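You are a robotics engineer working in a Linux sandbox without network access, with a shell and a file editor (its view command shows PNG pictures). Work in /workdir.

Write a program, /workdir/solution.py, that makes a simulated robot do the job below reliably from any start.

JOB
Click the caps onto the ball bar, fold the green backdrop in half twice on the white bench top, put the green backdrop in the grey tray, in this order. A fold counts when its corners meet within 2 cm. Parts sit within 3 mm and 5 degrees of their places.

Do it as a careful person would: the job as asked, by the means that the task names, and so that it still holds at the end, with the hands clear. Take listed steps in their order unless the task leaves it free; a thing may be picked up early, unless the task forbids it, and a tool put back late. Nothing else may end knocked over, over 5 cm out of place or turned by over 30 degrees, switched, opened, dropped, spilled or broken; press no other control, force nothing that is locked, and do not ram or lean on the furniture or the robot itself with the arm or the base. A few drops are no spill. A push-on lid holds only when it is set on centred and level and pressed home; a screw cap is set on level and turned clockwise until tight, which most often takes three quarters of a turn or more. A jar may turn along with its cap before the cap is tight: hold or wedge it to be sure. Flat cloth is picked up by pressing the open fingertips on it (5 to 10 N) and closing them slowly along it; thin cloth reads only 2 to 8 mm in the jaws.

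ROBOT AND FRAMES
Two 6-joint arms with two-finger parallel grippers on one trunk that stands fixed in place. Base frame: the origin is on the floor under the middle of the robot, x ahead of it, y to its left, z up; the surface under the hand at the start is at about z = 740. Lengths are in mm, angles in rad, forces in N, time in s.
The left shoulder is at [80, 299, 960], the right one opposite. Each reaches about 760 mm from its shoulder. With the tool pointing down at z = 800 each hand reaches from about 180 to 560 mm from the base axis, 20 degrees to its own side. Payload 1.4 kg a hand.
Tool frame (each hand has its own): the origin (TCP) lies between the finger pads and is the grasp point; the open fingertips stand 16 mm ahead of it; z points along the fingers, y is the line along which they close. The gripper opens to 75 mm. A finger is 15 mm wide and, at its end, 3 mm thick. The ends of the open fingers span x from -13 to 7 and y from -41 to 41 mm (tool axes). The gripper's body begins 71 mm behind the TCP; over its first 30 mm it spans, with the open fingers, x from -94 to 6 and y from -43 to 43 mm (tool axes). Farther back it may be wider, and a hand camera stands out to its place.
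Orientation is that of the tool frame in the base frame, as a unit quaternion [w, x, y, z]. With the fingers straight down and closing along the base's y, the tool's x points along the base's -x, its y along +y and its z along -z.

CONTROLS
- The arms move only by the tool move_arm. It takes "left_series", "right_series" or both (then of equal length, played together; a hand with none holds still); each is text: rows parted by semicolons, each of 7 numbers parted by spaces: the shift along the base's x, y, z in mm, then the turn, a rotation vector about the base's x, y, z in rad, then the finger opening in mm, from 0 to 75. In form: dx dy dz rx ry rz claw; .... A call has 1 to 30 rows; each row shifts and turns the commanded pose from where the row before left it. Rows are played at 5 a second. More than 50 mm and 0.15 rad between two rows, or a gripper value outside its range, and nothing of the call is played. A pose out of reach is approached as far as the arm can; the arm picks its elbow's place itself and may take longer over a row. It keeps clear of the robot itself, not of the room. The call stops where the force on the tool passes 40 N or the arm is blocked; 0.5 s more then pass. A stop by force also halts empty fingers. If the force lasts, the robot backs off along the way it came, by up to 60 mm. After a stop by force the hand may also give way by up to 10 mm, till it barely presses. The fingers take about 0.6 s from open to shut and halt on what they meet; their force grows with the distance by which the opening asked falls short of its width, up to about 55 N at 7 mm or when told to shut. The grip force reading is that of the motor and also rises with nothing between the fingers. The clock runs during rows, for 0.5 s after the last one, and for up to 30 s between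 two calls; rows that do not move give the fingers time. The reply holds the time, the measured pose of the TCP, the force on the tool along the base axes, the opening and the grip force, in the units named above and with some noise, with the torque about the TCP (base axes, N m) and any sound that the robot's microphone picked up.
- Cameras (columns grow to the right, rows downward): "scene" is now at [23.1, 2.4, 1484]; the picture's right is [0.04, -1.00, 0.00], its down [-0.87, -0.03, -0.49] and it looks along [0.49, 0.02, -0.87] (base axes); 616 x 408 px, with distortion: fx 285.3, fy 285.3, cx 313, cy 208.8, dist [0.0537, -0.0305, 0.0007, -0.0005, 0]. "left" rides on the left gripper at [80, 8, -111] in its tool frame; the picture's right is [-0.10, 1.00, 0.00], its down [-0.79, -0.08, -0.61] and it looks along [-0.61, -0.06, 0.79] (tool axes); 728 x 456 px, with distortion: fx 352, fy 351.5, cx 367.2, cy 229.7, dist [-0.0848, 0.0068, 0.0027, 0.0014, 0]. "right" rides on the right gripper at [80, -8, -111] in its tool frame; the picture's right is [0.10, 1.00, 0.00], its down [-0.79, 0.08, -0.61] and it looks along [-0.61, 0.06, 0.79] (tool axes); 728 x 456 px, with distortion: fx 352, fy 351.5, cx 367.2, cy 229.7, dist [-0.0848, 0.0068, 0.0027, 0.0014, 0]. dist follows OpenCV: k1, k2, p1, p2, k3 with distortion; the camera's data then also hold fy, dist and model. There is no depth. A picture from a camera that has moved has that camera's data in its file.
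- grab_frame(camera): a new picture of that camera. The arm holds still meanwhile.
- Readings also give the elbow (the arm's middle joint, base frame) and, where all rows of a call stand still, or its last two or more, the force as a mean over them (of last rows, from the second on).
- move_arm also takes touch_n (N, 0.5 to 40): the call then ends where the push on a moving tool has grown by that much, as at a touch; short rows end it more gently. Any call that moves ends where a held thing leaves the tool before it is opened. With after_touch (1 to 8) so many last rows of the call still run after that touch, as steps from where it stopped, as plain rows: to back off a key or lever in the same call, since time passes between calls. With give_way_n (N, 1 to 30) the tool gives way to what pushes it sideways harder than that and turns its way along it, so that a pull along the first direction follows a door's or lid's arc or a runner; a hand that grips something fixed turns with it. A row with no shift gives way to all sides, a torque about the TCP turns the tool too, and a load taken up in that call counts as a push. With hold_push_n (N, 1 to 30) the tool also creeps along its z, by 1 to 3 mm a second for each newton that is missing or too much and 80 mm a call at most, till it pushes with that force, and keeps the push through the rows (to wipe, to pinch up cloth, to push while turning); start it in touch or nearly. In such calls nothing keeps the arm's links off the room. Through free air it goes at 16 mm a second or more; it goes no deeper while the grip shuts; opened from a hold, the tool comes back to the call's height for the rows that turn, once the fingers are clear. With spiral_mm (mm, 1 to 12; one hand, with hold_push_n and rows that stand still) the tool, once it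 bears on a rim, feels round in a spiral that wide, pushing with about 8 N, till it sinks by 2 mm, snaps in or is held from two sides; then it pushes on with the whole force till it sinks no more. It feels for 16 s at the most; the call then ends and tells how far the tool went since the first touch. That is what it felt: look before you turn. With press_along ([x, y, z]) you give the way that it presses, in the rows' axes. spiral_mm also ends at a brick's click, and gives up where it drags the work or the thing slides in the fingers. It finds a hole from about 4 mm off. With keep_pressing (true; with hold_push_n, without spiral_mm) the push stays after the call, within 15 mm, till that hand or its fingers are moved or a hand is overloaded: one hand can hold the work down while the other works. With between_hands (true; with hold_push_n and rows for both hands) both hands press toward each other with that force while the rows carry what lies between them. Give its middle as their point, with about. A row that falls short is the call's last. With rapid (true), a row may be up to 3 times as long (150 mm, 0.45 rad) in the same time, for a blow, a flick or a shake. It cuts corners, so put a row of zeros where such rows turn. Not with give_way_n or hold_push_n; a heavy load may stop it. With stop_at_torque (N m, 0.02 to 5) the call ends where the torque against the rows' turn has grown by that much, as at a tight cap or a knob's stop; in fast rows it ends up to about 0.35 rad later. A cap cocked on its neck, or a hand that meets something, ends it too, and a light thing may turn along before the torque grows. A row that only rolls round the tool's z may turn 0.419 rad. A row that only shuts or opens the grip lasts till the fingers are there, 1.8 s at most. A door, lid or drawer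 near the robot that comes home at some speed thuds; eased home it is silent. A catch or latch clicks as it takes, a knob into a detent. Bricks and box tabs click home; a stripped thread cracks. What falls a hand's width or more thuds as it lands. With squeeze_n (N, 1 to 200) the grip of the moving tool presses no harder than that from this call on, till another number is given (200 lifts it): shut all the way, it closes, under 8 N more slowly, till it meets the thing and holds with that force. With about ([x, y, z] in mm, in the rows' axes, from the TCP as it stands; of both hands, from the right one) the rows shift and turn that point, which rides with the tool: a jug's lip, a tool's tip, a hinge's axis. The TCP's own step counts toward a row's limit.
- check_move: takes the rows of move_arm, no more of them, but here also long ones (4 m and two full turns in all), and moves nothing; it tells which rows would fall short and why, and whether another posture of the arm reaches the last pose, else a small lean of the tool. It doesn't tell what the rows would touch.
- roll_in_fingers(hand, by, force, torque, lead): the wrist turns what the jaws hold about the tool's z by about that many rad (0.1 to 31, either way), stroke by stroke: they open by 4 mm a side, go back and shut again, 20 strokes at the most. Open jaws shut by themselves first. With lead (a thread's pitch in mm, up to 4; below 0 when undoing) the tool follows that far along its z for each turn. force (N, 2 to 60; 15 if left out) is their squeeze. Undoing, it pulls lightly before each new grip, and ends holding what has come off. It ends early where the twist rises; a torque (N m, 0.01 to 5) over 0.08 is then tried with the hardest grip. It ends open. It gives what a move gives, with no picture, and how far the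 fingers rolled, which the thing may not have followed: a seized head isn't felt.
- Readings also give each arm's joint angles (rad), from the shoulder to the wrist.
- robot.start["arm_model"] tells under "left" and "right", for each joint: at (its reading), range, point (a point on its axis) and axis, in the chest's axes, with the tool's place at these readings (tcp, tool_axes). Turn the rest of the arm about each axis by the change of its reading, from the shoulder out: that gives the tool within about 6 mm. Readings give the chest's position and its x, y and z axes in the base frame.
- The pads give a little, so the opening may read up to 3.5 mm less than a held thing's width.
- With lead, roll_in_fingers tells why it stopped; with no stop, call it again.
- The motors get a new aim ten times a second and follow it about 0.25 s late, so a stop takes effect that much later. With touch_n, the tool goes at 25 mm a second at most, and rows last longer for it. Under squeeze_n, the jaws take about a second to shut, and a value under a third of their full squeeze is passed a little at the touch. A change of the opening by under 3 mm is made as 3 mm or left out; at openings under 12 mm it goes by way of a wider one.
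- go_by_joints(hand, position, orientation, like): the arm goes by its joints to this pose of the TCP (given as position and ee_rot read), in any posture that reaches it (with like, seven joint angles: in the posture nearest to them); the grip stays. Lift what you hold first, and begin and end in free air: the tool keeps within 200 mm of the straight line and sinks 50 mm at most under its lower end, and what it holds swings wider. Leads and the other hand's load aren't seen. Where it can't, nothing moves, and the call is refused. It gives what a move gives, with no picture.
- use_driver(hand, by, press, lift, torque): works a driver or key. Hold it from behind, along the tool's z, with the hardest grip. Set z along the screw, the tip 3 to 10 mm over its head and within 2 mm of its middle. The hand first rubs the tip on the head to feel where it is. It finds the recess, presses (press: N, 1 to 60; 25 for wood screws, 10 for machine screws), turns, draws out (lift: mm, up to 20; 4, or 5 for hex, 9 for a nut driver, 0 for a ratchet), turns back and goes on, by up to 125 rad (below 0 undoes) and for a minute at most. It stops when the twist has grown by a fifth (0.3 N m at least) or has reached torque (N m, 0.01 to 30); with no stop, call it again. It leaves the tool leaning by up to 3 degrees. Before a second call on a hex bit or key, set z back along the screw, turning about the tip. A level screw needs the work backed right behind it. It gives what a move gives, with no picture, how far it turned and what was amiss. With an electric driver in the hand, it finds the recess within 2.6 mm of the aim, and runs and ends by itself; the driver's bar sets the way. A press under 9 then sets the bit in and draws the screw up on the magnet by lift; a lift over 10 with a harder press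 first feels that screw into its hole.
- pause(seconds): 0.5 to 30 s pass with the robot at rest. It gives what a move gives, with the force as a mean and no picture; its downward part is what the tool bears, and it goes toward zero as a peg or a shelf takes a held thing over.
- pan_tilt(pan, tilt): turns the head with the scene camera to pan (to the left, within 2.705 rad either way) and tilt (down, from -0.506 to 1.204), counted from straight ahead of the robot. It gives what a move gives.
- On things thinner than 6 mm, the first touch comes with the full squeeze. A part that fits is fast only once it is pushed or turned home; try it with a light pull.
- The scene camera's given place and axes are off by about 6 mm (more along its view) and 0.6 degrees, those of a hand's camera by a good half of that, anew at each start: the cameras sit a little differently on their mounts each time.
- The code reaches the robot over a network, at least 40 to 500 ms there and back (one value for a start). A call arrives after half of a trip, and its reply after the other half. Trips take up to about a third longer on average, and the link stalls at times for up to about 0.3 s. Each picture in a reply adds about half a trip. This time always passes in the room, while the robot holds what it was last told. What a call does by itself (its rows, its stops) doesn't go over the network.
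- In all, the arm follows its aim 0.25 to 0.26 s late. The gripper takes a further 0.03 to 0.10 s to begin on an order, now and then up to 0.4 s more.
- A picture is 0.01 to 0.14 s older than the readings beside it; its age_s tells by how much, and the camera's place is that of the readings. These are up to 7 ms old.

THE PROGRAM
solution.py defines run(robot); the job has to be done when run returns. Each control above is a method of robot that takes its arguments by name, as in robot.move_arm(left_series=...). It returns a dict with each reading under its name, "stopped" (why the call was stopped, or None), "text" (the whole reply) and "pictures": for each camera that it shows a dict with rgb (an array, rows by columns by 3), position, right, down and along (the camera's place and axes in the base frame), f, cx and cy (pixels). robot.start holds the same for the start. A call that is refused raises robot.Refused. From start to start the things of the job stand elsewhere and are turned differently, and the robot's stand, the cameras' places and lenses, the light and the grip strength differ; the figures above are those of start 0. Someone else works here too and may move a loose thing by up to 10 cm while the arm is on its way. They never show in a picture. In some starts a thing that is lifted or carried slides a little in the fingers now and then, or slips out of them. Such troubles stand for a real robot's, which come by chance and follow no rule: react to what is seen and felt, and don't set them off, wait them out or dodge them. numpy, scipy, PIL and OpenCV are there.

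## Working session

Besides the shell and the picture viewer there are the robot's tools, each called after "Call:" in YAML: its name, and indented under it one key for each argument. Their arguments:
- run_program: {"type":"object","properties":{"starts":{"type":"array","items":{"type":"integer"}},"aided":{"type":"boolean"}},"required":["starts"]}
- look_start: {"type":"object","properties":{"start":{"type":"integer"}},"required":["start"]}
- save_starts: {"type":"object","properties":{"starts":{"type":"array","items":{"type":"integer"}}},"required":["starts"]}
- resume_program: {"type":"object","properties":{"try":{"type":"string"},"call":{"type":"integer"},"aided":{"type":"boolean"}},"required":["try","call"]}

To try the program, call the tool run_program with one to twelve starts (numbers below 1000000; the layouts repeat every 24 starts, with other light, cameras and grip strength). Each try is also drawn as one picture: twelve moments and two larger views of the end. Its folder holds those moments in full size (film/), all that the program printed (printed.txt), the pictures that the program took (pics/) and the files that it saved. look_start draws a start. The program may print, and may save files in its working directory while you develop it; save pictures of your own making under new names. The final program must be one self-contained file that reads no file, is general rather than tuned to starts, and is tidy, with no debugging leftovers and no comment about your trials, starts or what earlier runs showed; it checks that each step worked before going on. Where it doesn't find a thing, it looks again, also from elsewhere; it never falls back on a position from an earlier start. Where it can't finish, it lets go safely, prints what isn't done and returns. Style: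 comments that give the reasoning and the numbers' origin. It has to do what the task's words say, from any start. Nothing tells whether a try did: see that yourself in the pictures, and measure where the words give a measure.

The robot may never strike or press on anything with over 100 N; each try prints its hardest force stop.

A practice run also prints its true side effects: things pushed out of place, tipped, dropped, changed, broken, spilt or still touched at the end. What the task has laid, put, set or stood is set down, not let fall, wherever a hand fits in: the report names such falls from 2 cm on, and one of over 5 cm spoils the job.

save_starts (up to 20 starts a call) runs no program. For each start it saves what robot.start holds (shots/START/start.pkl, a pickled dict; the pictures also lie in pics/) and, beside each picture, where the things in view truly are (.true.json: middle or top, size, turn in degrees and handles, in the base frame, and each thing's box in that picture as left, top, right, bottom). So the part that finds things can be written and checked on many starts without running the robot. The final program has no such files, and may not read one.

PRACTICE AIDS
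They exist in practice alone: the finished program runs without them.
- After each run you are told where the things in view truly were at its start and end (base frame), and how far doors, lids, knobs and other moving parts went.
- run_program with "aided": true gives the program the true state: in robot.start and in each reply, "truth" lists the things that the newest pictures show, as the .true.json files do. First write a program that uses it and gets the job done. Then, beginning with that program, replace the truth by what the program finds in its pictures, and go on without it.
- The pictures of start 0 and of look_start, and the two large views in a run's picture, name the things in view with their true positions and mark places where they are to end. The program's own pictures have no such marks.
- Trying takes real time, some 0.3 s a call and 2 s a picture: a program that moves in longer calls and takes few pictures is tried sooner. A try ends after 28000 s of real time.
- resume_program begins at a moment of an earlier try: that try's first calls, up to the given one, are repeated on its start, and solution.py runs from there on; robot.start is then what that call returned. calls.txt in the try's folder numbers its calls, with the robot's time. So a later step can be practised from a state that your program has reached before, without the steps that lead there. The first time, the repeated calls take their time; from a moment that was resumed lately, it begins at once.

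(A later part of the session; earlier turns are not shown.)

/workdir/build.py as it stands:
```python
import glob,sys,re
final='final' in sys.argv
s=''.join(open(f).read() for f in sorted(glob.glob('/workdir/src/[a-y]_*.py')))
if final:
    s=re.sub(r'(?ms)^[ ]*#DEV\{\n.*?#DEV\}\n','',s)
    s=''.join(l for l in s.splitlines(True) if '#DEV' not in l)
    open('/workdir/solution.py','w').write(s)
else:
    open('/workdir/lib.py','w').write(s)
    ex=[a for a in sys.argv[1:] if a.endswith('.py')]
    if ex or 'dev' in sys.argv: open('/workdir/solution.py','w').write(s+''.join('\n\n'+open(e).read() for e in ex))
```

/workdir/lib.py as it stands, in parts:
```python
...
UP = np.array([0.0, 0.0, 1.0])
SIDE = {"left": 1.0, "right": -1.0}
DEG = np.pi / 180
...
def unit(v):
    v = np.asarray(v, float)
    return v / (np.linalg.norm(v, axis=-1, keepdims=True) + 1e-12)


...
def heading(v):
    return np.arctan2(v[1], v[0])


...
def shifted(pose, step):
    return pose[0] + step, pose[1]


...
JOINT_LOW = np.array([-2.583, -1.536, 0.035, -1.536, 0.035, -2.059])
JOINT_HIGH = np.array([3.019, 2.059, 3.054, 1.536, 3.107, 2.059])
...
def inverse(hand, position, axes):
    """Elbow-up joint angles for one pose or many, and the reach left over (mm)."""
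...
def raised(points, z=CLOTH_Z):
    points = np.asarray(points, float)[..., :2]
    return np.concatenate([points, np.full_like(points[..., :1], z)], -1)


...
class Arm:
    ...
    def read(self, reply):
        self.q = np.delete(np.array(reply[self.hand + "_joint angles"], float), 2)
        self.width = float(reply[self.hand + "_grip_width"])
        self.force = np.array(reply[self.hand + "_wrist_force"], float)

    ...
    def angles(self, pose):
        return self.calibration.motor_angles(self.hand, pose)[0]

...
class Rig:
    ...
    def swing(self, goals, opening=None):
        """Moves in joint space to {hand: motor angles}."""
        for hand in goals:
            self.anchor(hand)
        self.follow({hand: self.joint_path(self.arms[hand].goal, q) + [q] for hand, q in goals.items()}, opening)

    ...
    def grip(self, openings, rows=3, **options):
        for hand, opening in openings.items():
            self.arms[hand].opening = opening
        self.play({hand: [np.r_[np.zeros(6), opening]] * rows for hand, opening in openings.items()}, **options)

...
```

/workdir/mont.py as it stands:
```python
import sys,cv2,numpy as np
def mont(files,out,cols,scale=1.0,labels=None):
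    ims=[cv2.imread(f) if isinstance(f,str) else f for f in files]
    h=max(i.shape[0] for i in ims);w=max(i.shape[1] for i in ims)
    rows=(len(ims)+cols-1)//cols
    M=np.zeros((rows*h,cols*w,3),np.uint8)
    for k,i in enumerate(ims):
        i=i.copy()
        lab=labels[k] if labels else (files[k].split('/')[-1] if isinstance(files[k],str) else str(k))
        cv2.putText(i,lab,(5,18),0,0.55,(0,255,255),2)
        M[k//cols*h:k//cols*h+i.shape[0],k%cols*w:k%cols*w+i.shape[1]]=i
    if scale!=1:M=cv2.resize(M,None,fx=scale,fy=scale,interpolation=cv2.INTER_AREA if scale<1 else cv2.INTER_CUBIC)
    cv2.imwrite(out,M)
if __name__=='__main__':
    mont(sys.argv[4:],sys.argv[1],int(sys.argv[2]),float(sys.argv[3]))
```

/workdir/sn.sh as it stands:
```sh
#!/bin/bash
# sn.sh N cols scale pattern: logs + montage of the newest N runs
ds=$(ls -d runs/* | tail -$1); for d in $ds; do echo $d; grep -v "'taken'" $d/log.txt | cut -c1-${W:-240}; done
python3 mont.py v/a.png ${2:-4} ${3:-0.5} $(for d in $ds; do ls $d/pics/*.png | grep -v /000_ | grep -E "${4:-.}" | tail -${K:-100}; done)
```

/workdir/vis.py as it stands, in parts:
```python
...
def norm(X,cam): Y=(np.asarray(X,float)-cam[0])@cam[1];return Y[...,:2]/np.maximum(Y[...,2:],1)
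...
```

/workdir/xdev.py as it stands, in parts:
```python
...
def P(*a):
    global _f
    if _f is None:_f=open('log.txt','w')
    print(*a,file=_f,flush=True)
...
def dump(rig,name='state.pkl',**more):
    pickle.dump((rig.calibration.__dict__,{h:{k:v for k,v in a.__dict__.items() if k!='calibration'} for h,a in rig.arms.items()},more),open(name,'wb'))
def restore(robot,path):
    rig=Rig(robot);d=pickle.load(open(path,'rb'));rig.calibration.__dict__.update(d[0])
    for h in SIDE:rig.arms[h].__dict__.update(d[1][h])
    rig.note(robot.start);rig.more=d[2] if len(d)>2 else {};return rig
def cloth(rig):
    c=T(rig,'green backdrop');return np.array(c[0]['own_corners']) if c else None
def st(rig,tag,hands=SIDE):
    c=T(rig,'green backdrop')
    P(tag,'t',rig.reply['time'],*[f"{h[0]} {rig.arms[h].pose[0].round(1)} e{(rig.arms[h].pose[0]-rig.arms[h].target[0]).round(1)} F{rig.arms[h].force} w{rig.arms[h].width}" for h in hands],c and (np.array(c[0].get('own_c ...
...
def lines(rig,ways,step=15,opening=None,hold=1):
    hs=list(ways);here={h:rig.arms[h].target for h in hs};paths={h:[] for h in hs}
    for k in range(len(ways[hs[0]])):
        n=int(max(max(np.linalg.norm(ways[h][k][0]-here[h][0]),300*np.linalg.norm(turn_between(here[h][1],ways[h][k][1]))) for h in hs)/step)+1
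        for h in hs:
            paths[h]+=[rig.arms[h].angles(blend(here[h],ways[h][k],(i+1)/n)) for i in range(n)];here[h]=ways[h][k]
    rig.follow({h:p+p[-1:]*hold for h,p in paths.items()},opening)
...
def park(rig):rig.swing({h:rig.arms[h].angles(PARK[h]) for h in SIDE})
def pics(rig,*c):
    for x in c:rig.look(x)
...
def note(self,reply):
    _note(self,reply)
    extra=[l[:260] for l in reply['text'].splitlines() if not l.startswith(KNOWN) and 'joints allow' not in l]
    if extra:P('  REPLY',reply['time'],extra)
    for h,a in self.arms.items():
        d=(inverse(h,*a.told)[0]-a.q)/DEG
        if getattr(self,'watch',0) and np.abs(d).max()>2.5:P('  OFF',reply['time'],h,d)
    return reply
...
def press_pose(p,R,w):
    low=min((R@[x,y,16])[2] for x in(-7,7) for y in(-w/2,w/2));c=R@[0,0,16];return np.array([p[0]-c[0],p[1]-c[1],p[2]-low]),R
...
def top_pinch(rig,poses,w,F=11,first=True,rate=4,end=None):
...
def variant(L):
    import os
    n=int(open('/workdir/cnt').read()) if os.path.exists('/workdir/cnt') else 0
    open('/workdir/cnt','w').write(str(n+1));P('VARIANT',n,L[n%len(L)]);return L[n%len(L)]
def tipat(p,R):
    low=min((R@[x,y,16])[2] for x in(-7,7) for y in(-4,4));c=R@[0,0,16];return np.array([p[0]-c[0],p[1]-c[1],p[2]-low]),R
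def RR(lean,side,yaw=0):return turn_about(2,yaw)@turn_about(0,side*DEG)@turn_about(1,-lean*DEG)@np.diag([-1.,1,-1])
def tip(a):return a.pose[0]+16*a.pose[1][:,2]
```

```bash
cd /workdir; W=330 K=1 ./sn.sh 2 2 1
```

```text
runs/048_start0
VARIANT 0 4
press t 105.9 l [432.3 220.2 756.1] e[-3.8  1.5 -2. ] F[ 1.4 -1.7 14.2] w39.8 r [ 451.1 -131.2  760.5] e[-2.7  1.5  2.3] F[-0.9 -1.1 16.8] w40.1 ([[278, 225, 741], [297, -154, 741], [604, -137, 741], [582, 241, 742]], 752.0, 0.98)
shut t 115.3 l [434.2 219.8 755.8] e[-1.9  1.1 -2.3] F[ 0.6 -0.1 15.3] w3.7 r [ 449.6 -130.6  760.3] e[-4.3  2.2  2. ] F[-1.1 -0.3 16.9] w4.8 ([[297, 230, 741], [315, -158, 741], [591, -142, 741], [572, 242, 742]], 759.0, 0.93)
[5.2, 6.9]
hang t 121.0 l [528.4 234.3 930.4] e[-2.  -0.  -1.4] F[-8.7  1.3 -3. ] w2.0 r [ 529.5 -110.3  931.3] e[ 0.1 -0.2  0.6] F[-10.5  -5.   -2.7] w2.0 ([[533, 255, 772], [537, -130, 774], [550, -130, 778], [550, 250, 777]], 926.0, 0.17)
[145. 391. 390. 140.] [393. 144. 141. 387.]
ramp t 124.2 l [439.2 238.6 857.6] e[-4.9  1.3 -5.3] F[ 7.1 -1.2 -1.4] w2.0 r [ 441.6 -115.8  855.7] e[-3.7 -2.  -8.1] F[ 6.8  4.6 -1.7] w2.0 ([[527, 257, 741], [530, -132, 741], [531, -130, 742], [528, 253, 742]], 851.0, 0.34)
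down t 128.2 l [334.7 240.7 757.2] e[-8.1  3.9 -5.3] F[1.8 1.  3.7] w2.0 r [ 339.6 -116.4  759.7] e[-4.1 -3.5 -3. ] F[ 0.7 -0.7  4.5] w2.0 ([[485, 259, 741], [493, -130, 741], [493, -128, 743], [485, 255, 743]], 753.0, 0.51)
end t 137.9 l [329.1 439.9 999.7] e[-1.4 -0.1 -1.7] F[-5.7 -3.5 -5.4] w29.9 r [ 330.4 -438.5  999.6] e[-0.4  1.1  0.5] F[-0.8  2.1 -4.2] w30.3 ([[485, 259, 741], [493, -130, 741], [494, -128, 743], [485, 255, 743]], 747.0, 0.51)
runs/049_start0
VARIANT 1 2
press t 105.9 l [430.4 220.  756.3] e[-3.7  1.4 -1.8] F[-0.7 -1.  14.5] w39.8 r [ 448.2 -131.6  759.9] e[-3.4  1.   1.7] F[-0.6 -1.1 15.8] w40.1 ([[278, 225, 741], [296, -154, 741], [604, -137, 741], [582, 241, 742]], 752.0, 0.98)
shut t 115.3 l [432.8 219.5 755.1] e[-1.4  0.9 -3. ] F[ 2.  -1.5 15.5] w3.7 r [ 447.7 -130.9  760. ] e[-4.   1.8  1.9] F[-0.3  0.6 16.6] w2.7 ([[295, 230, 741], [315, -158, 741], [591, -143, 741], [572, 241, 742]], 758.0, 0.93)
[7.3, 15.7]
hang t 121.2 l [529.7 234.3 932.8] e[-0.7 -0.   0.9] F[-7.5  1.4 -0.6] w2.0 r [ 532.  -109.6  932.7] e[2.6 0.4 2. ] F[-7.7 -3.4 -1.6] w2.4 ([[539, 255, 775], [536, -128, 776], [553, -130, 780], [550, 249, 780]], 928.0, 0.13)
[144. 389. 390. 139.] [391. 143. 140. 384.]
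ramp t 124.4 l [440.3 239.2 858.5] e[-3.9  1.9 -4.3] F[ 6.6 -1.1  0.3] w2.0 r [ 441.4 -114.2  856.7] e[-3.8 -0.5 -7.1] F[ 6.8  3.9 -1. ] w2.4 ([[525, 258, 741], [527, -130, 741], [539, -129, 741], [527, 254, 742]], 852.0, 0.35)
down t 128.3 l [335.  241.1 757.6] e[-7.8  4.3 -4.9] F[2.4 0.  4.7] w2.0 r [ 340.1 -116.   760.3] e[-3.5 -3.2 -2.4] F[1.6 0.2 3.8] w2.4 ([[485, 259, 741], [492, -130, 741], [494, -128, 742], [485, 256, 743]], 753.0, 0.5)
end t 138.1 l [ 330.1  440.  1000.8] e[-0.4 -0.  -0.7] F[-4.8 -2.9 -4.8] w29.9 r [ 330.9 -439.2  998.6] e[ 0.2  0.4 -0.5] F[ 0.8 -0.5 -3.8] w29.6 ([[486, 259, 741], [492, -130, 741], [494, -128, 742], [485, 256, 743]], 746.0, 0.51)
```

```bash
cd /workdir; for r in 032 034 035 036 037 040 042 043 044 045; do echo == $r; grep -v taken runs/${r}_start0/log.txt | grep -E "VARIANT|^\[|hang|^up|^end|WORST|shut" | sed -E 's/ e\[[^]]*\] F\[[^]]*\]//g' | cut -c1-220; done
```

```text
== 032
shut t 156.8 r [398.6  35.8 763.2] w3.7 ([[468, 203, 741], [476, -127, 741], [476, -125, 743], [469, 200, 744]], 775.0, 0.43)
hang t 161.5 l [345.4 210.8 954.8] w29.9 r [393.6  65.1 917.2] w3.4 ([[457, 112, 741], [482, 70, 741], [481, 73, 742], [458, 109, 743]], 920.0, 0.13)
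up t 170.7 l [344.9 210.8 955. ] w29.9 r [ 400.3 -132.1  851.3] w29.6 ([[446, 79, 746], [464, 62, 741], [464, 61, 744], [446, 77, 753]], 762.0, 0.25)
end t 176.7 l [ 329.4  438.3 1000.3] w29.9 r [ 331.5 -437.8  998.2] w29.6 ([[446, 79, 746], [464, 62, 741], [464, 61, 744], [446, 77, 753]], 762.0, 0.25)
== 034
VARIANT 0 (70, 11, 60, 4)
shut t 153.0 r [410.6  35.5 763.1] w3.1 ([[475, 201, 741], [480, -131, 741], [484, -120, 742], [476, 198, 744]], 773.0, 0.44)
hang t 157.0 r [406.8  74.8 971.5] w3.1 ([[489, 68, 796], [513, 58, 801], [501, 42, 810], [492, 72, 804]], 989.0, 0.07)
end t 171.9 ([[447, 51, 742], [476, 49, 743], [484, 24, 741], [451, 45, 746]], 764.0, 0.28)
== 035
VARIANT 1 (70, 6, 70, 4)
shut t 153.6 r [400.2  34.7 764.4] w3.1 ([[468, 202, 741], [476, -132, 741], [478, -125, 742], [469, 199, 744]], 774.0, 0.44)
hang t 157.4 r [393.7  74.6 967.8] w3.1 ([[483, 90, 791], [490, 87, 786], [496, 56, 804], [488, 105, 801]], 984.0, 0.07)
end t 173.6 ([[448, 48, 743], [452, 48, 741], [480, -27, 741], [448, 47, 746]], 760.0, 0.26)
== 036
VARIANT 2 (70, 17, 70, 4)
shut t 153.3 r [399.9  35.7 764.3] w3.4 ([[470, 200, 741], [480, -126, 741], [480, -124, 743], [471, 197, 744]], 778.0, 0.43)
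hang t 157.1 r [393.6  74.2 957.3] w3.4 ([[501, 105, 791], [503, 89, 795], [500, 31, 802], [499, 115, 799]], 977.0, 0.07)
end t 172.8 ([[477, 35, 744], [480, 29, 744], [493, 17, 741], [475, 35, 747]], 771.0, 0.26)
== 037
shut t 151.2 r [450.1  35.1 762.8] w4.1 ([[490, 199, 741], [493, -131, 741], [497, -124, 742], [491, 195, 744]], 770.0, 0.46)
shut t 177.2 l [322.6  28.  757.6] w4.4 ([[472, 203, 741], [474, -135, 741], [483, -121, 741], [473, 199, 744]], 770.0, 0.43)
hang t 181.4 l [328.2  98.2 942. ] w4.1 r [454.5  84.5 941. ] w4.1 ([[486, 104, 765], [453, 110, 741], [470, 95, 756], [485, 133, 773]], 953.0, 0.07)
up t 190.3 l [ 331.  -142.6  846.4] w25.2 r [ 451.8 -148.5  831.4] w25.2 ([[465, 74, 741], [431, 56, 741], [444, 68, 741], [466, 72, 749]], 760.0, 0.27)
end t 198.7 ([[465, 74, 741], [431, 56, 741], [444, 68, 741], [466, 72, 749]], 760.0, 0.27)
== 040
VARIANT 0 (60, 17, 45)
[np.float64(27.902622609997934), np.float64(157.72081882214457)]
shut t 158.1 l [479.2  62.1 761.9] w4.1 r [350.7  61.8 762.6] w3.7 ([[500, 226, 741], [493, -107, 741], [495, -105, 742], [500, 224, 743]], 770.0, 0.43)
hang t 163.4 l [475.7 181.2 924.3] w4.1 r [352.  165.1 927.2] w3.7 ([[495, 171, 742], [486, 135, 741], [504, 153, 748], [495, 177, 746]], 932.0, 0.08)
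[169. 174. 166. 165.] [218. 216. 220. 215.]
up t 171.5 l [477.4 -37.9 813.8] w25.2 r [349.4 -47.  823.2] w24.8 ([[511, 133, 741], [493, 89, 741], [512, 93, 741], [511, 130, 743]], 769.0, 0.24)
end t 180.2 ([[511, 133, 741], [493, 89, 741], [512, 93, 741], [511, 130, 743]], 769.0, 0.24)
== 042
VARIANT 1 (45, 17, 45)
shut t 152.6 l [481.   60.5 761.8] w2.4 r [352.1  57.9 762.5] w2.4 ([[498, 240, 741], [509, -112, 741], [512, -106, 742], [499, 236, 743]], 764.0, 0.47)
hang t 159.6 l [481.  215.7 951.9] w2.4 r [353.6 194.8 954. ] w2.4 ([[503, 223, 756], [506, 223, 756], [523, 207, 771], [505, 225, 763]], 949.0, 0.06)
[184. 184. 172. 177.] [234. 236. 234. 230.]
up t 170.0 ([[507, 131, 743], [505, 131, 742], [522, 114, 741], [505, 129, 747]], 761.0, 0.26)
end t 179.1 ([[507, 131, 743], [505, 131, 742], [522, 114, 741], [505, 129, 747]], 761.0, 0.26)
== 043
VARIANT 0 (75, 24, 14, 0)
== 044
VARIANT 1 (75, 24, 14, 4.5)
shut t 153.9 l [483.3  62.  760.9] w5.1 r [353.8  63.5 762.2] w3.4 ([[502, 225, 741], [479, -105, 741], [480, -103, 742], [502, 222, 743]], 771.0, 0.42)
== 045
VARIANT 2 (60, 24, 7, 4)
```

```bash
cd /workdir
cat plan.py | head -80; python3 - <<'E'
import json,glob,numpy as np,pickle
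for s in range(24):
    t=[]
    for f in sorted(glob.glob(f'shots/{s}/**/*.true.json',recursive=True)):
        d=json.load(open(f));t+=d if isinstance(d,list) else d.get('things',[])
    g={x['name']:x for x in t}
    c=g.get('green backdrop');tr=g.get('grey tray');b=g.get('ball bar')
    C=np.array(c['own_corners'])
    print(s,'bar',b['centre'][:2],'tray',tr['centre'][:2],tr.get('yaw_deg',tr.get('yaw')),'cloth',C.mean(0)[:2].round(),round(np.degrees(np.arctan2(*(C[3]+C[2]-C[0]-C[1])[1::-1]))))
E
```

```text
from kin import *
def ikv(h,p,R):
    s=SIDE[h];W=p-166.3*R[:,:,2]-44*R[:,:,0]-[60,300*s,960.]
    az=np.arctan2(W[:,1],W[:,0]);c,sn=np.cos(az),np.sin(az)
    rad=c[:,None]*R[:,0]+sn[:,None]*R[:,1];tan=-sn[:,None]*R[:,0]+c[:,None]*R[:,1]
    yaw=np.arcsin(np.clip(tan[:,2],-1,1));pitch=np.arctan2(-R[:,2,2],rad[:,2]);pitch=np.where(pitch<-np.pi/2,pitch+2*np.pi,pitch)
    roll=np.arctan2(tan[:,0],tan[:,1])
    u=np.hypot(W[:,0],W[:,1])-20-74*np.cos(pitch);v=W[:,2]+74*np.sin(pitch);L1,L2=264.,np.hypot(245,60)
    k=(u*u+v*v-L1*L1-L2*L2)/(2*L1*L2);e=np.arccos(np.clip(k,-1,1))
    q1=np.arctan2(u,v)-np.arctan2(L2*np.sin(e),L1+L2*np.cos(e));q3=e+np.arctan2(60,245)
    q=np.stack([-s*az,q1,0*az,q3,pitch-q1-q3+np.pi/2,np.pi/2+s*yaw,-s*roll],1)
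    return q,L1+L2-np.hypot(u,v)
def hand_points(w,s=1):
    P=[]
    for sg in(1,-1):
        for z,xb,t in((16,-7,3),(6,-16,4.5),(-6,-27,6),(-20,-40,10),(-32,-53,15),(-42,-66,19),(-52,-94,24),(-70,-94,24)):
            for x in np.linspace(7,xb,int((7-xb)/16)+2):
                P+=[[x,sg*(w/2+t),z,0]]+([[x,sg*(w/2+1),z,0]] if z<0 else [])
    P+=[[x,y,z,0] for x in(6,-27,-60,-94) for y in(-45,-22,0,22,45) for z in(-64,-100)]
    P+=[[87,9*s,-120,18],[55,5*s,-121,7],[25,3*s,-121,7],[-44,0,-125,32],[-44,0,-166,38]]
    return np.array(P,float)
def seg_dist(X,c,a,r,L):
    d=X-c;t=d@a;rho=np.sqrt(np.maximum((d*d).sum(-1)-t*t,0))-r;t=np.abs(t)-L/2
    return np.minimum(np.maximum(rho,t),0)+np.hypot(np.maximum(rho,0),np.maximum(t,0))
def box_dist(X,lo,hi):
    d=np.maximum(np.array(lo)-X,X-np.array(hi));return np.minimum(d.max(-1),0)+np.linalg.norm(np.maximum(d,0),axis=-1)
Z=np.array([0,0,1.])
def clearance(p,R,w,world,skip=None):
    H=hand_points(w);X=p[:,None]+np.einsum('nij,kj->nki',R,H[:,:3]);bar=world['bar']
    slack=np.clip((-H[:,2]-10)/60,0,1)*6+H[:,3]
    d=np.minimum(X[...,2]-740+4,box_dist(X,[-500,-450,700],[170,450,900])-15)
    d=np.minimum(d,bar[0]+410-X[...,0])
    d=np.minimum(d,box_dist(X,[bar[0]-130,bar[1]-22,700],[bar[0]+130,bar[1]+22,758]))
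    for k,dx in enumerate((-105,-35,35,105)):
        if skip==('ball',k):continue
        c=np.array([bar[0]+dx,bar[1],783.]);d=np.minimum(d,seg_dist(X,c,Z,19,50) if k in world['done'] else seg_dist(X,c-3*Z,Z,16,44))
    for k,(c,a) in enumerate(world['caps']):
        if skip!=('cap',k):d=np.minimum(d,seg_dist(X,c,a,19,50))
    return (d-slack).min(1)
def poses(c,a,th,phis,grip=(1.5,0,3.),back=3):
    """tool poses holding cap (c, open dir a) with axis (sin th,0,cos th) in the tool"""
    u=np.cross(Z,a) if abs(a[2])<.9 else np.array([0,1.,0]);u/=np.linalg.norm(u);v=np.cross(a,u)
    y=np.cos(phis)[:,None]*u+np.sin(phis)[:,None]*v;b=np.cross(y,a)
    z=np.cos(th)*a-np.sin(th)*b;x=np.sin(th)*a+np.cos(th)*b;R=np.stack([x,y,z],2)
    return c-back*a-R@np.array(grip),R
def score(p,R,w,world,skip):
    q,sl=ikv('left',p,R);m=np.minimum(q-LO,HI-q)[:,[0,1,3,4,5,6]].min(1);m=np.minimum(m,2.75-q[:,3]);m=np.minimum(m,1.35-abs(q[:,5]-np.pi/2))
    s=np.minimum(m*100,sl*1.0);ok=s>0
    if ok.any():s[ok]=np.minimum(s[ok],clearance(p[ok],R[ok],w,world,skip))
    return s
if __name__=='__main__':
    import json
    TH=np.radians(np.arange(-130,131,5));PH=np.radians(np.r_[-20:21:10,160:201:10]);PA=np.radians(np.arange(0,360,5))
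    for s in range(24):
        th={}
        for c in ['scene','left','right']:
            for t in json.load(open(f'shots/{s}/pics/000_{c}.true.json'))['things']:th[(t['name'],tuple(t.get('centre',t.get('top'))))]=t
        W=dict(done=[],caps=[])
        for (n,p),t in sorted(th.items()):
            if n=='ball bar':W['bar']=p
            if n=='sphere cap':y=np.radians(t['yaw']);W['caps'].append((np.array(p),np.array([np.cos(y),np.sin(y),0]) if t['tilt'] else -Z))
        W0=dict(W,caps=[],done=[0,1,2,3])
        B=np.array([[score(*poses(np.array([W['bar'][0]+dx,W['bar'][1],783.]),-Z,t,PA),50,W0,('ball',k)).max() for t in TH] for k,dx in enumerate((-105,-35,35,105))])
        line=f'{s:2d} bar{W["bar"][:2]} '
        for k,(c,a) in enumerate(W['caps']):
            for sg in(1,-1):
                P=np.array([score(*poses(c,a*sg,t,PH if abs(a[2])<.5 else PA),58,W,('cap',k)).max() for t in TH])
                D=np.minimum(B,P).max(1)
                if sg==1:line+=f' | {c[0]:.0f},{c[1]:.0f} any{P.max():.0f} '
                line+=''.join('#' if d>5 else '+' if d>2 else '.' for d in D)+' '
        print(line)
        if s in(0,8):
            for k in range(4):print('   ball',k,[int(round(np.degrees(t))) for t,b in zip(TH,B[k]) if b>4])
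0 bar [383.0, 290.0] tray [412.0, -342.0] -90.0 cloth [440.  44.] 3
1 bar [433.0, 290.0] tray [464.0, -370.0] -88.0 cloth [479.  13.] 8Traceback (most recent call last):
  File "<stdin>", line 9, in <module>
TypeError: 'NoneType' object is not subscriptable
```

```bash
cd /workdir; cat tab.py | head -20; cat > lay.py <<'E'
import json,glob,numpy as np
def layout(s):
    t={}
    for f in sorted(glob.glob(f'/workdir/shots/{s}/**/*.true.json',recursive=True)):
        for x in json.load(open(f))['things']:t[(x['name'],tuple(x.get('centre',x.get('top'))))]=x
    g={x['name']:x for x in t.values()}
    g['caps']=[x for k,x in sorted(t.items()) if x['name']=='sphere cap']
    return g
if __name__=='__main__':
  for s in range(24):
    g=layout(s);c=g.get('green backdrop');tr=g.get('grey tray') or g.get('tray');b=g.get('ball bar')
    C=np.array(c['own_corners']) if c else np.zeros((4,3))
    print(s,'bar',b and b['centre'][:2],b and b['yaw'],'tray',tr and tr.get('centre',tr.get('top'))[:2],tr and tr['yaw'],'cloth',C.mean(0)[:2].round(),round(np.degrees(np.arctan2(*(C[3]+C[2]-C[0]-C[1])[1::-1]))))
E
python3 lay.py
```

```text
import json,pickle,numpy as np
for s in range(24):
    th={}
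    for c in ['scene','left','right']:
        for t in json.load(open(f'shots/{s}/pics/000_{c}.true.json'))['things']:
            th[(t['name'],tuple(t.get('centre',t.get('top'))))]=t
    st=pickle.load(open(f'shots/{s}/start.pkl','rb'))
    print('==',s,st['left_position'],st['right_position'],st['head pan, tilt'],st['chest position'])
    for (n,p),t in sorted(th.items()):
        if n=='tray':continue
        print('  ',n,p,t.get('size'),t.get('yaw'),t.get('tilt'),t.get('own_corners',''),t.get('top_z',''))
0 bar [383.0, 290.0] -90.0 tray [412.0, -342.0] -90.0 cloth [440.  44.] 3
1 bar [433.0, 290.0] -90.0 tray [464.0, -370.0] -88.0 cloth [479.  13.] 8
2 bar [483.0, 340.0] -90.0 tray [565.0, -274.0] -85.0 cloth [492.  82.] 8
3 bar [433.0, 390.0] -90.0 tray [536.0, -239.0] -91.0 cloth [440. 134.] 3
4 bar [483.0, 290.0] -90.0 tray [534.0, -341.0] -90.0 cloth [551.  36.] 5
5 bar [383.0, 290.0] -90.0 tray [395.0, -358.0] -84.0 cloth [439.  30.] 12
6 bar [383.0, 290.0] -90.0 tray [404.0, -333.0] -86.0 cloth [433.  22.] 8
7 bar [483.0, 290.0] -90.0 tray [553.0, -377.0] -87.0 cloth [534.  26.] 3
8 bar [533.0, 190.0] -90.0 tray [537.0, -461.0] -85.0 cloth [544. -52.] 5
9 bar [433.0, 340.0] -90.0 tray [513.0, -323.0] -87.0 cloth [524.  84.] 9
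10 bar [383.0, 290.0] -90.0 tray [436.0, -350.0] -103.0 cloth [444.  20.] 5
11 bar [533.0, 240.0] -90.0 tray [524.0, -404.0] -92.0 cloth [582. -10.] 8
12 bar [433.0, 340.0] -90.0 tray [549.0, -313.0] -99.0 cloth [441.  64.] 4
13 bar [483.0, 290.0] -90.0 tray [487.0, -348.0] -90.0 cloth [499.  42.] 3
14 bar [483.0, 340.0] -90.0 tray [507.0, -312.0] -95.0 cloth [552.  62.] 9
15 bar [483.0, 290.0] -90.0 tray [506.0, -340.0] -98.0 cloth [533.  34.] 4
16 bar [483.0, 340.0] -90.0 tray [548.0, -310.0] -82.0 cloth [504.  84.] 3
17 bar [383.0, 340.0] -90.0 tray [390.0, -287.0] -96.0 cloth [439.  60.] 6
18 bar [483.0, 390.0] -90.0 tray [554.0, -236.0] -95.0 cloth [544. 104.] 5
19 bar [433.0, 290.0] -90.0 tray [502.0, -354.0] -78.0 cloth [486.  22.] 14
20 bar [433.0, 290.0] -90.0 tray [511.0, -373.0] -92.0 cloth [529.  22.] 8
21 bar [483.0, 340.0] -90.0 tray [559.0, -289.0] -78.0 cloth [548.  82.] -1
22 bar [483.0, 290.0] -90.0 tray [598.0, -346.0] -97.0 cloth [540.  38.] 3
23 bar [483.0, 290.0] -90.0 tray [508.0, -344.0] -82.0 cloth [485.  36.] 8
```

```bash
cd /workdir; tail -2 runs/042_start0/calls.txt | cut -c1-150; cat > x23.py <<'E'
def run(robot):
    zr,side=variant([(45,0),(80,20)])
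    rig=restore(robot,'/workdir/runs/042_start0/state.pkl');cal=rig.calibration
    r=rig.arms['right'];w=55;yr=-38
    pose=press_pose(np.array([425,yr,741.]),RR(8,0),w)
    rig.swing({'right':r.angles(shifted(pose,70*UP))},opening=w);pics(rig,'right')
    top_pinch(rig,{'right':pose},w,12,first=False);pics(rig,'right')
    def go(*W,step=15):lines(rig,{'right':[tipat(np.array([x,y,741+z]),RR(8,s)) for x,y,z,s in W]},step=step)
    go((425,yr-20,12,side),(422,-120,zr,side));st(rig,'a',['right']);pics(rig,'right','scene')
    go((418,-230,zr,side));st(rig,'b',['right']);pics(rig,'right','scene')
    go((414,-320,zr,side));st(rig,'c',['right']);pics(rig,'scene')
    go((412,-390,20,side),(412,-425,8,side));st(rig,'d',['right'])
    rig.grip({'right':30},rows=1)
    lines(rig,{'right':[shifted(r.target,np.array([0,-10,10.])),shifted(r.target,np.array([0,-10,100.]))]});st(rig,'up',[]);pics(rig,'right')
    park(rig);pics(rig,'scene')
E
rm -f cnt; python3 build.py xdev.py x23.py
```

```text
104 179.1 s pause
105 179.2 s grab_frame
```

Call:
resume_program:
  try: "042_start0"
  call: 105
  aided: true

```text
start 0: the program ran to its end; ended at 220 s after 30 calls; force stops 0; side effects: none; picture: runs/050_start0/film.png
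truly, at the start (base frame, mm): sphere cap middle [653.0, 451.0, 759.0], turned -31.0 degrees; sphere cap middle [361.0, 394.0, 759.0], turned 169.0 degrees; sphere cap middle [281.0, 362.0, 759.0], turned -144.0 degrees; sphere cap middle [476.0, 379.0, 759.0], turned 149.0 degrees; green backdrop middle [440.0, 44.0, 741.0], its own corners [[278.0, 225.0, 741.0], [296.0, -154.0, 741.0], [604.0, -137.0, 741.0], [582.0, 241.0, 742.0]], 98% lying open; white bench top top [498.0, -295.0, 740.0], turned -90.0 degrees; tray top [412.0, -342.0, 744.0], turned -90.0 degrees; ball bar middle [383.0, 290.0, 771.0], turned -90.0 degrees; grey tray middle [412.0, -342.0, 752.0], turned -90.0 degrees
truly, at the end (base frame, mm): sphere cap middle [653.0, 451.0, 759.0], turned -31.0 degrees; sphere cap middle [361.0, 394.0, 759.0], turned 169.0 degrees; sphere cap middle [281.0, 362.0, 759.0], turned -144.0 degrees; sphere cap middle [476.0, 379.0, 759.0], turned 149.0 degrees; green backdrop middle [420.0, -353.0, 750.0], its own corners [[486.0, -258.0, 749.0], [485.0, -258.0, 747.0], [498.0, -256.0, 745.0], [484.0, -276.0, 751.0]], 25% lying open; white bench top top [498.0, -295.0, 740.0], turned -90.0 degrees; tray top [412.0, -345.0, 744.0], turned -90.0 degrees; hexagon post middle [351.0, -546.0, 776.0], turned -90.0 degrees; hexagon post middle [409.0, -546.0, 776.0], turned -90.0 degrees; hexagon post middle [351.0, -604.0, 776.0], turned -90.0 degrees; hexagon post middle [467.0, -546.0, 776.0], turned -90.0 degrees; grey tray middle [412.0, -345.0, 752.0], turned -90.0 degrees; ball bar middle [383.0, 290.0, 771.0], turned -90.0 degrees; hexagon post middle [409.0, -604.0, 776.0], turned -90.0 degrees; post holder middle [438.0, -575.0, 747.0], turned -90.0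 degrees; hexagon post middle [467.0, -604.0, 776.0], turned -90.0 degrees
```

Call:
resume_program:
  try: "042_start0"
  call: 105
  aided: true

```text
start 0: the program ran to its end; ended at 215 s after 28 calls; force stops 0; side effects: none; picture: runs/051_start0/film.png
truly, at the start (base frame, mm): sphere cap middle [653.0, 451.0, 759.0], turned -31.0 degrees; sphere cap middle [361.0, 394.0, 759.0], turned 169.0 degrees; sphere cap middle [281.0, 362.0, 759.0], turned -144.0 degrees; sphere cap middle [476.0, 379.0, 759.0], turned 149.0 degrees; green backdrop middle [440.0, 44.0, 741.0], its own corners [[278.0, 225.0, 741.0], [296.0, -154.0, 741.0], [604.0, -137.0, 741.0], [582.0, 241.0, 742.0]], 98% lying open; white bench top top [498.0, -295.0, 740.0], turned -90.0 degrees; tray top [412.0, -342.0, 744.0], turned -90.0 degrees; ball bar middle [383.0, 290.0, 771.0], turned -90.0 degrees; grey tray middle [412.0, -342.0, 752.0], turned -90.0 degrees
truly, at the end (base frame, mm): sphere cap middle [653.0, 451.0, 759.0], turned -31.0 degrees; sphere cap middle [361.0, 394.0, 759.0], turned 169.0 degrees; sphere cap middle [281.0, 362.0, 759.0], turned -144.0 degrees; sphere cap middle [476.0, 379.0, 759.0], turned 149.0 degrees; green backdrop middle [423.0, -360.0, 750.0], its own corners [[484.0, -259.0, 749.0], [483.0, -261.0, 747.0], [497.0, -259.0, 745.0], [484.0, -274.0, 752.0]], 25% lying open; white bench top top [498.0, -295.0, 740.0], turned -90.0 degrees; tray top [412.0, -342.0, 744.0], turned -90.0 degrees; hexagon post middle [351.0, -546.0, 776.0], turned -90.0 degrees; hexagon post middle [409.0, -546.0, 776.0], turned -90.0 degrees; hexagon post middle [351.0, -604.0, 776.0], turned -90.0 degrees; hexagon post middle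 [467.0, -546.0, 776.0], turned -90.0 degrees; grey tray middle [412.0, -342.0, 752.0], turned -90.0 degrees; ball bar middle [383.0, 290.0, 771.0], turned -90.0 degrees; hexagon post middle [409.0, -604.0, 776.0], turned -90.0 degrees; post holder middle [438.0, -575.0, 747.0], turned -90.0 degrees; hexagon post middle [467.0, -604.0, 776.0], turned -90.0 degrees
```

```bash
cd /workdir; ./sn.sh 2 5 0.45 | sed -E 's/ e\[[^]]*\] F\[[^]]*\]//g'
```

```text
runs/050_start0
VARIANT 0 (45, 0)
press t 189.9 r [424.2 -38.7 762.1] w55.1 ([[507, 131, 743], [505, 131, 742], [522, 114, 741], [505, 129, 747]], 761.0, 0.26)
  REPLY 195.9 ['stopped in row 1 (right hand): the held thing left the tool; the commanded pose is now the measured one']
shut t 203.0 r [423.  -23.3 760.2] w7.1 ([[501, 128, 743], [500, 127, 742], [518, 111, 741], [497, 119, 748]], 774.0, 0.23)
[8.5]
a t 205.6 r [ 416.2 -121.2  793. ] w3.7 ([[489, 26, 743], [489, 25, 742], [507, 9, 741], [484, 10, 748]], 805.0, 0.22)
b t 208.2 r [ 409.7 -226.3  795.1] w3.7 ([[477, -74, 744], [476, -76, 742], [495, -90, 741], [472, -90, 748]], 808.0, 0.21)
c t 210.6 r [ 405.1 -318.8  794.3] w3.7 ([[489, -184, 747], [488, -184, 745], [501, -185, 741], [483, -195, 764]], 807.0, 0.2)
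d t 213.3 r [ 409.7 -421.9  767.3] w3.7 ([[485, -264, 749], [484, -264, 748], [497, -262, 745], [483, -282, 752]], 778.0, 0.22)
up t 217.0 ([[486, -258, 749], [485, -258, 747], [498, -256, 745], [484, -276, 751]], 773.0, 0.25)
runs/051_start0
VARIANT 1 (80, 20)
press t 189.9 r [424.2 -38.7 762.1] w55.1 ([[507, 131, 743], [505, 131, 742], [522, 114, 741], [505, 129, 747]], 761.0, 0.26)
shut t 196.8 r [423.1 -26.  763.9] w3.4 ([[501, 129, 744], [500, 127, 742], [518, 112, 741], [496, 114, 748]], 774.0, 0.23)
[54.7]
a t 200.7 r [ 418.4 -125.8  831.7] w3.1 ([[494, 3, 743], [493, 2, 742], [510, -15, 741], [489, -11, 748]], 841.0, 0.2)
b t 203.2 r [ 412.2 -236.7  831.4] w3.1 ([[485, -102, 744], [484, -104, 742], [501, -119, 741], [480, -117, 748]], 842.0, 0.2)
c t 205.6 r [ 411.5 -326.1  837.8] w3.1 ([[488, -184, 747], [488, -186, 746], [503, -186, 745], [485, -194, 762]], 847.0, 0.2)
d t 208.5 r [ 413.5 -428.7  772.3] w3.1 ([[484, -260, 749], [483, -262, 747], [497, -259, 745], [483, -276, 752]], 780.0, 0.23)
up t 212.2 ([[484, -259, 749], [483, -261, 747], [497, -259, 745], [484, -274, 752]], 775.0, 0.25)
```

View /workdir/v/a.png

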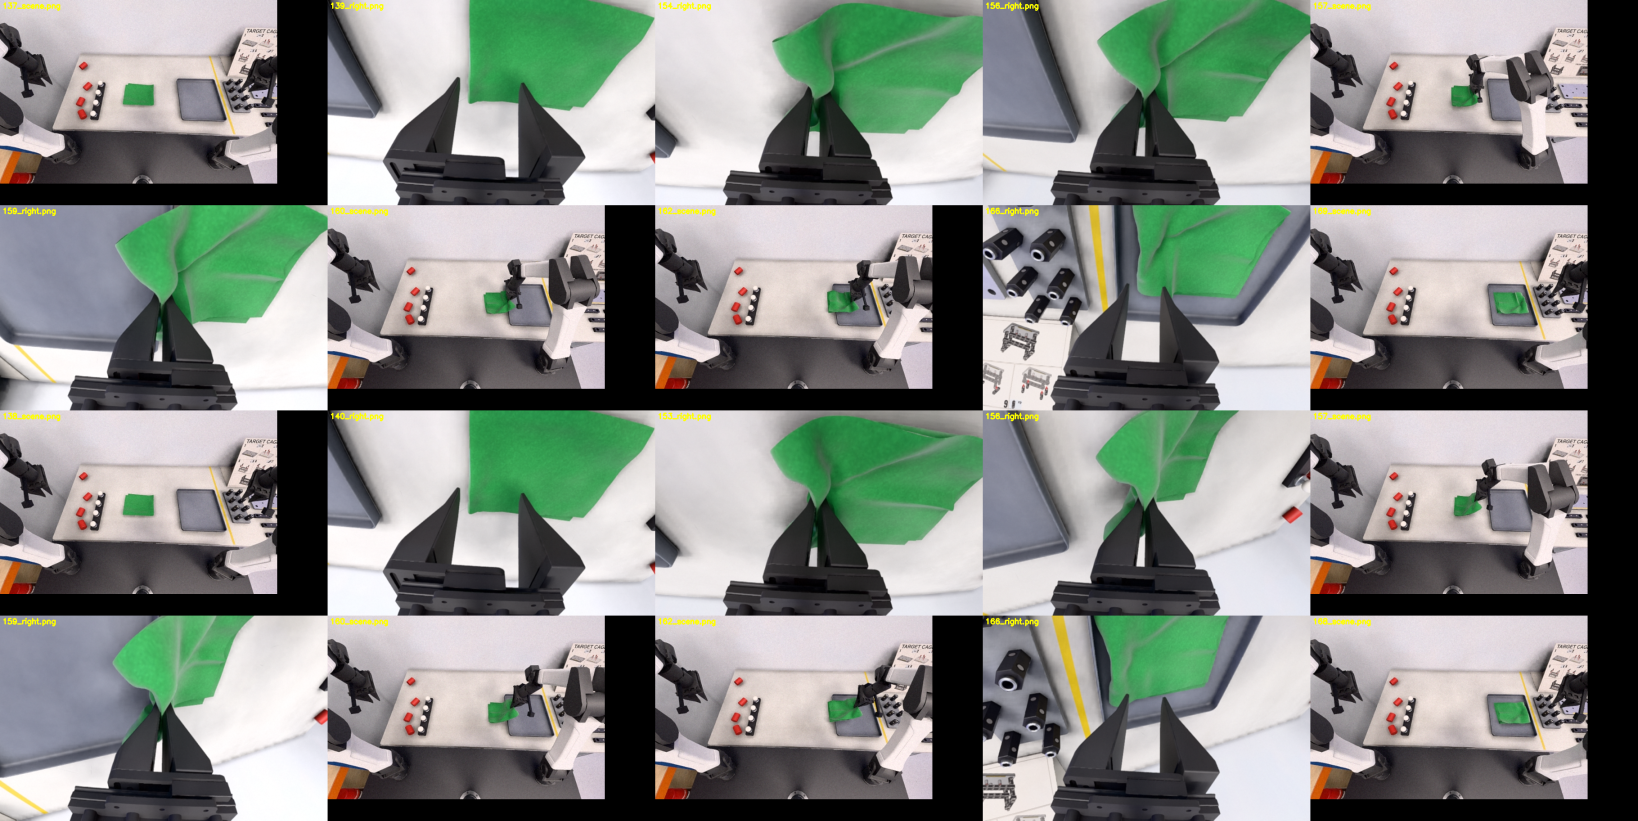

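```bash
cd /workdir
python3 - <<'E'
from lib import *
exec(open('xdev.py').read())
def chk(h,p,R):
    q,sp=inverse(h,*tipat(np.array(p,float),R));m=np.minimum(q-JOINT_LOW,JOINT_HIGH-q)/DEG
    return f'sp{sp:.0f} j{m.argmin()+1}:{m.min():.0f}'
for lean in(25,35,45):
  for side in(0,-20,-35):
    print(lean,side,[chk('left',p,RR(lean,side)) for p in([580,52,741],[600,52,950],[600,-90,950],[600,-90,741],[600,90,750],[645,-40,741])])
for lean in(0,10,20):
  for side in(0,-20):
    print('near',lean,side,[chk('right',p,RR(lean,side)) for p in([300,35,741],[320,52,950],[320,-90,950],[320,90,750],[320,150,750])])
E
```

```text
25 0 ['sp20 j3:44', 'sp-51 j4:9', 'sp-124 j4:9', 'sp-76 j3:12', 'sp19 j3:43', 'sp-82 j3:12']
25 -20 ['sp56 j2:57', 'sp-15 j3:12', 'sp-72 j3:12', 'sp-25 j3:12', 'sp48 j2:56', 'sp-40 j3:12']
25 -35 ['sp77 j2:58', 'sp14 j4:38', 'sp-32 j3:12', 'sp6 j3:29', 'sp65 j2:57', 'sp-14 j3:12']
35 0 ['sp59 j2:58', 'sp-11 j3:12', 'sp-88 j3:12', 'sp-41 j3:12', 'sp59 j2:59', 'sp-45 j3:12']
35 -20 ['sp94 j2:63', 'sp26 j4:44', 'sp-37 j3:12', 'sp7 j3:31', 'sp88 j2:63', 'sp-4 j3:12']
35 -35 ['sp114 j2:63', 'sp54 j4:60', 'sp2 j3:21', 'sp37 j2:47', 'sp104 j2:63', 'sp20 j2:41']
45 0 ['sp95 j2:63', 'sp30 j4:47', 'sp-51 j3:12', 'sp-9 j3:12', 'sp96 j2:64', 'sp-11 j3:12']
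45 -20 ['sp127 j2:66', 'sp64 j4:64', 'sp-3 j3:12', 'sp35 j2:47', 'sp123 j2:67', 'sp26 j2:44']
45 -35 ['sp144 j4:59', 'sp91 j4:78', 'sp32 j3:52', 'sp61 j2:51', 'sp137 j4:62', 'sp48 j2:48']
near 0 0 ['sp95 j4:43', 'sp8 j4:-7', 'sp89 j4:12', 'sp40 j4:29', 'sp-9 j4:7']
near 0 -20 ['sp26 j4:11', 'sp-49 j4:-29', 'sp48 j4:-6', 'sp-31 j4:-9', 'sp-83 j4:-9']
near 10 0 ['sp123 j4:53', 'sp29 j4:7', 'sp114 j4:21', 'sp65 j4:41', 'sp15 j4:25']
near 10 -20 ['sp48 j4:22', 'sp-31 j4:-26', 'sp70 j4:3', 'sp-10 j4:-5', 'sp-63 j4:-5']
near 20 0 ['sp148 j4:62', 'sp52 j4:17', 'sp142 j4:30', 'sp90 j4:51', 'sp36 j4:37']
near 20 -20 ['sp70 j4:31', 'sp-11 j4:-23', 'sp95 j4:12', 'sp11 j4:11', 'sp-44 j4:-2']
```

```bash
cd /workdir; cat > x24.py <<'E'
def run(robot):
    off=variant([0,0])
    rig=restore(robot,'/workdir/runs/017_start0/state.pkl');cal=rig.calibration
    C=cloth(rig);w=40;L=193;r=rig.arms['right'];l=rig.arms['left']
    u=unit(C[2]+C[3]-C[0]-C[1]);u[2]=0;v=np.cross(UP,u);yaw=heading(u)
    gn=raised((C[0]+C[1])/2+14*u+off*v);gf=raised((C[2]+C[3])/2-10*u+off*v)
    poses={'left':press_pose(gf,RR(38,0,yaw),w),'right':press_pose(gn,RR(3,0,yaw),w)}
    rig.swing({h:rig.arms[h].angles(shifted(p,np.array([0,100*SIDE[h],50]))) for h,p in poses.items()},opening=w)
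    lines(rig,{h:[shifted(p,np.array([0,0,40]))] for h,p in poses.items()},step=25)
    top_pinch(rig,poses,w,11,first=False);pics(rig,'scene')
    span=np.linalg.norm(tip(l)-tip(r))-2;xn=320;y=(gn[1]+gf[1])/2;yh=150
    def at(y,z,ls,rs,ll=42,rl=10):return {'left':tipat(np.array([xn+span,y,741+z]),RR(ll,ls)),'right':tipat(np.array([xn,y,741+z]),RR(rl,rs))}
    def go(*W,step=18):lines(rig,{h:[w[h] for w in W] for h in SIDE},step=step)
    def ln(t):rig.note(robot.pause(seconds=1));C=cloth(rig);P(t,np.linalg.norm(C-tip(l),axis=1).round(),np.linalg.norm(C-tip(r),axis=1).round(),C.round().tolist())
    lines(rig,{h:[shifted(rig.arms[h].target,30*UP)] for h in SIDE})
    go(at(y+30,L-20,-15,15),at(yh+30,L+15,-15,25));ln('hang');pics(rig,'scene')
    go(at(yh+20,L-5,-15,25),at(yh-55,L-50,-20,25),step=10);st(rig,'ramp')
    go(at(yh-L+25,28,-20,30))
    go(at(yh-L,8,-20,35),step=10);st(rig,'down')
    rig.grip({h:30 for h in SIDE},rows=1)
    lines(rig,{h:[shifted(rig.arms[h].target,np.array([0,-25,25.])),shifted(rig.arms[h].target,np.array([0,-25,70.])),shifted(rig.arms[h].target,np.array([0,150*SIDE[h],130.]))] for h in SIDE})
    park(rig);rig.note(robot.pause(seconds=.5));st(rig,'end');dump(rig);pics(rig,'scene')
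E
rm -f cnt; python3 build.py xdev.py x24.py
```

```text
(no output)
```

Call:
resume_program:
  try: "017_start0"
  call: 55
  aided: true

```text
start 0: the program crashed; ended at 116 s after 16 calls; force stops 0; side effects: bd cloth is still touched; picture: runs/052_start0/film.png
truly, at the start (base frame, mm): sphere cap middle [653.0, 451.0, 759.0], turned -31.0 degrees; sphere cap middle [361.0, 394.0, 759.0], turned 169.0 degrees; sphere cap middle [281.0, 362.0, 759.0], turned -144.0 degrees; sphere cap middle [476.0, 379.0, 759.0], turned 149.0 degrees; green backdrop middle [440.0, 44.0, 741.0], its own corners [[278.0, 225.0, 741.0], [296.0, -154.0, 741.0], [604.0, -137.0, 741.0], [582.0, 241.0, 742.0]], 98% lying open; white bench top top [498.0, -295.0, 740.0], turned -90.0 degrees; tray top [412.0, -342.0, 744.0], turned -90.0 degrees; ball bar middle [383.0, 290.0, 771.0], turned -90.0 degrees; grey tray middle [412.0, -342.0, 752.0], turned -90.0 degrees
truly, at the end (base frame, mm): sphere cap middle [653.0, 451.0, 759.0], turned -31.0 degrees; sphere cap middle [361.0, 394.0, 759.0], turned 169.0 degrees; sphere cap middle [476.0, 379.0, 759.0], turned 149.0 degrees; green backdrop middle [441.0, 44.0, 741.0], its own corners [[280.0, 214.0, 741.0], [295.0, -141.0, 741.0], [603.0, -126.0, 741.0], [586.0, 225.0, 742.0]], 93% lying open; ball bar middle [383.0, 290.0, 771.0], turned -90.0 degrees; grey tray middle [412.0, -342.0, 752.0], turned -90.0 degrees
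Traceback (most recent call last):
  File "solution.py", line 1034, in run
    lines(rig,{h:[shifted(rig.arms[h].target,30*UP)] for h in SIDE})
    ~~~~~^^^^^^^^^^^^^^^^^^^^^^^^^^^^^^^^^^^^^^^^^^^^^^^^^^^^^^^^^^^
  File "solution.py", line 884, in lines
    rig.follow({h:p+p[-1:]*hold for h,p in paths.items()},opening)
    ~~~~~~~~~~^^^^^^^^^^^^^^^^^^^^^^^^^^^^^^^^^^^^^^^^^^^^^^^^^^^^
  File "solution.py", line 765, in follow
    self.play({hand: [self.arms[hand].step_to(q, self.arms[hand].opening if opening is None else opening)
    ~~~~~~~~~^^^^^^^^^^^^^^^^^^^^^^^^^^^^^^^^^^^^^^^^^^^^^^^^^^^^^^^^^^^^^^^^^^^^^^^^^^^^^^^^^^^^^^^^^^^^
  File "solution.py", line 747, in play
    raise Stopped(self.reply["stopped"] or "a pose was out of reach")
<run_path>.Stopped: a pose was out of reach
```

```bash
cd /workdir; W=330 ./sn.sh 1 3 0.8 | sed -E 's/ F\[[^]]*\]//g'; tail -1 $(ls -d runs/* | tail -1)/calls.txt
```

```text
runs/052_start0
VARIANT 0 0
press t 105.4 l [573.6  50.2 758.2] e[-0.7 -2.2 -1.7] w39.8 r [300.   36.6 763.3] e[-1.6  1.   4.7] w40.1 ([[278, 225, 741], [297, -156, 741], [604, -137, 741], [582, 241, 742]], 749.0, 0.99)
shut t 114.4 l [573.9  49.1 758.5] e[-0.4 -3.3 -1.3] w3.7 r [299.6  37.4 762.6] e[-2.   1.8  4. ] w4.4 ([[279, 214, 741], [295, -141, 741], [603, -126, 741], [586, 226, 742]], 755.0, 0.93)
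[5.8, 6.9]
  REPLY 116.0 ['right hand out of reach, approached as far as the arm can: row 2 (row 2: the arm would meet the other arm; short by 13.0 mm and 0.017 rad)']
71 116.0 s move_arm
```

View /workdir/v/a.png

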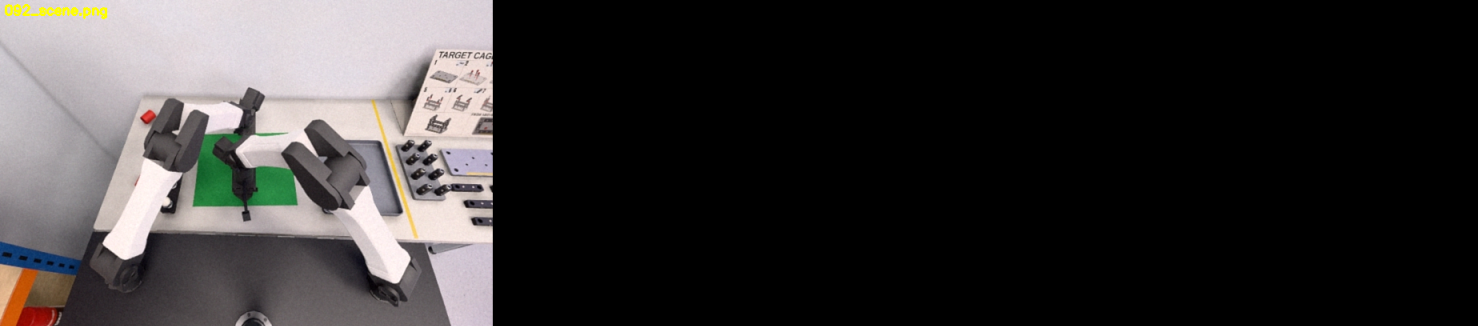

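```bash
cd /workdir; sed -i 's/RR(38,0,yaw)/RR(28,0,yaw)/; s/RR(3,0,yaw)/RR(6,0,yaw)/; s/ll=42,rl=10/ll=38,rl=22/; s/xn=320/xn=335/' x24.py; sed -i 's/    lines(rig,{h:\[shifted(rig.arms\[h\].target,30\*UP)\] for h in SIDE})/    go(at(y,30,0,0,32,15))/' x24.py; rm -f cnt; python3 build.py xdev.py x24.py
```

```text
(no output)
```

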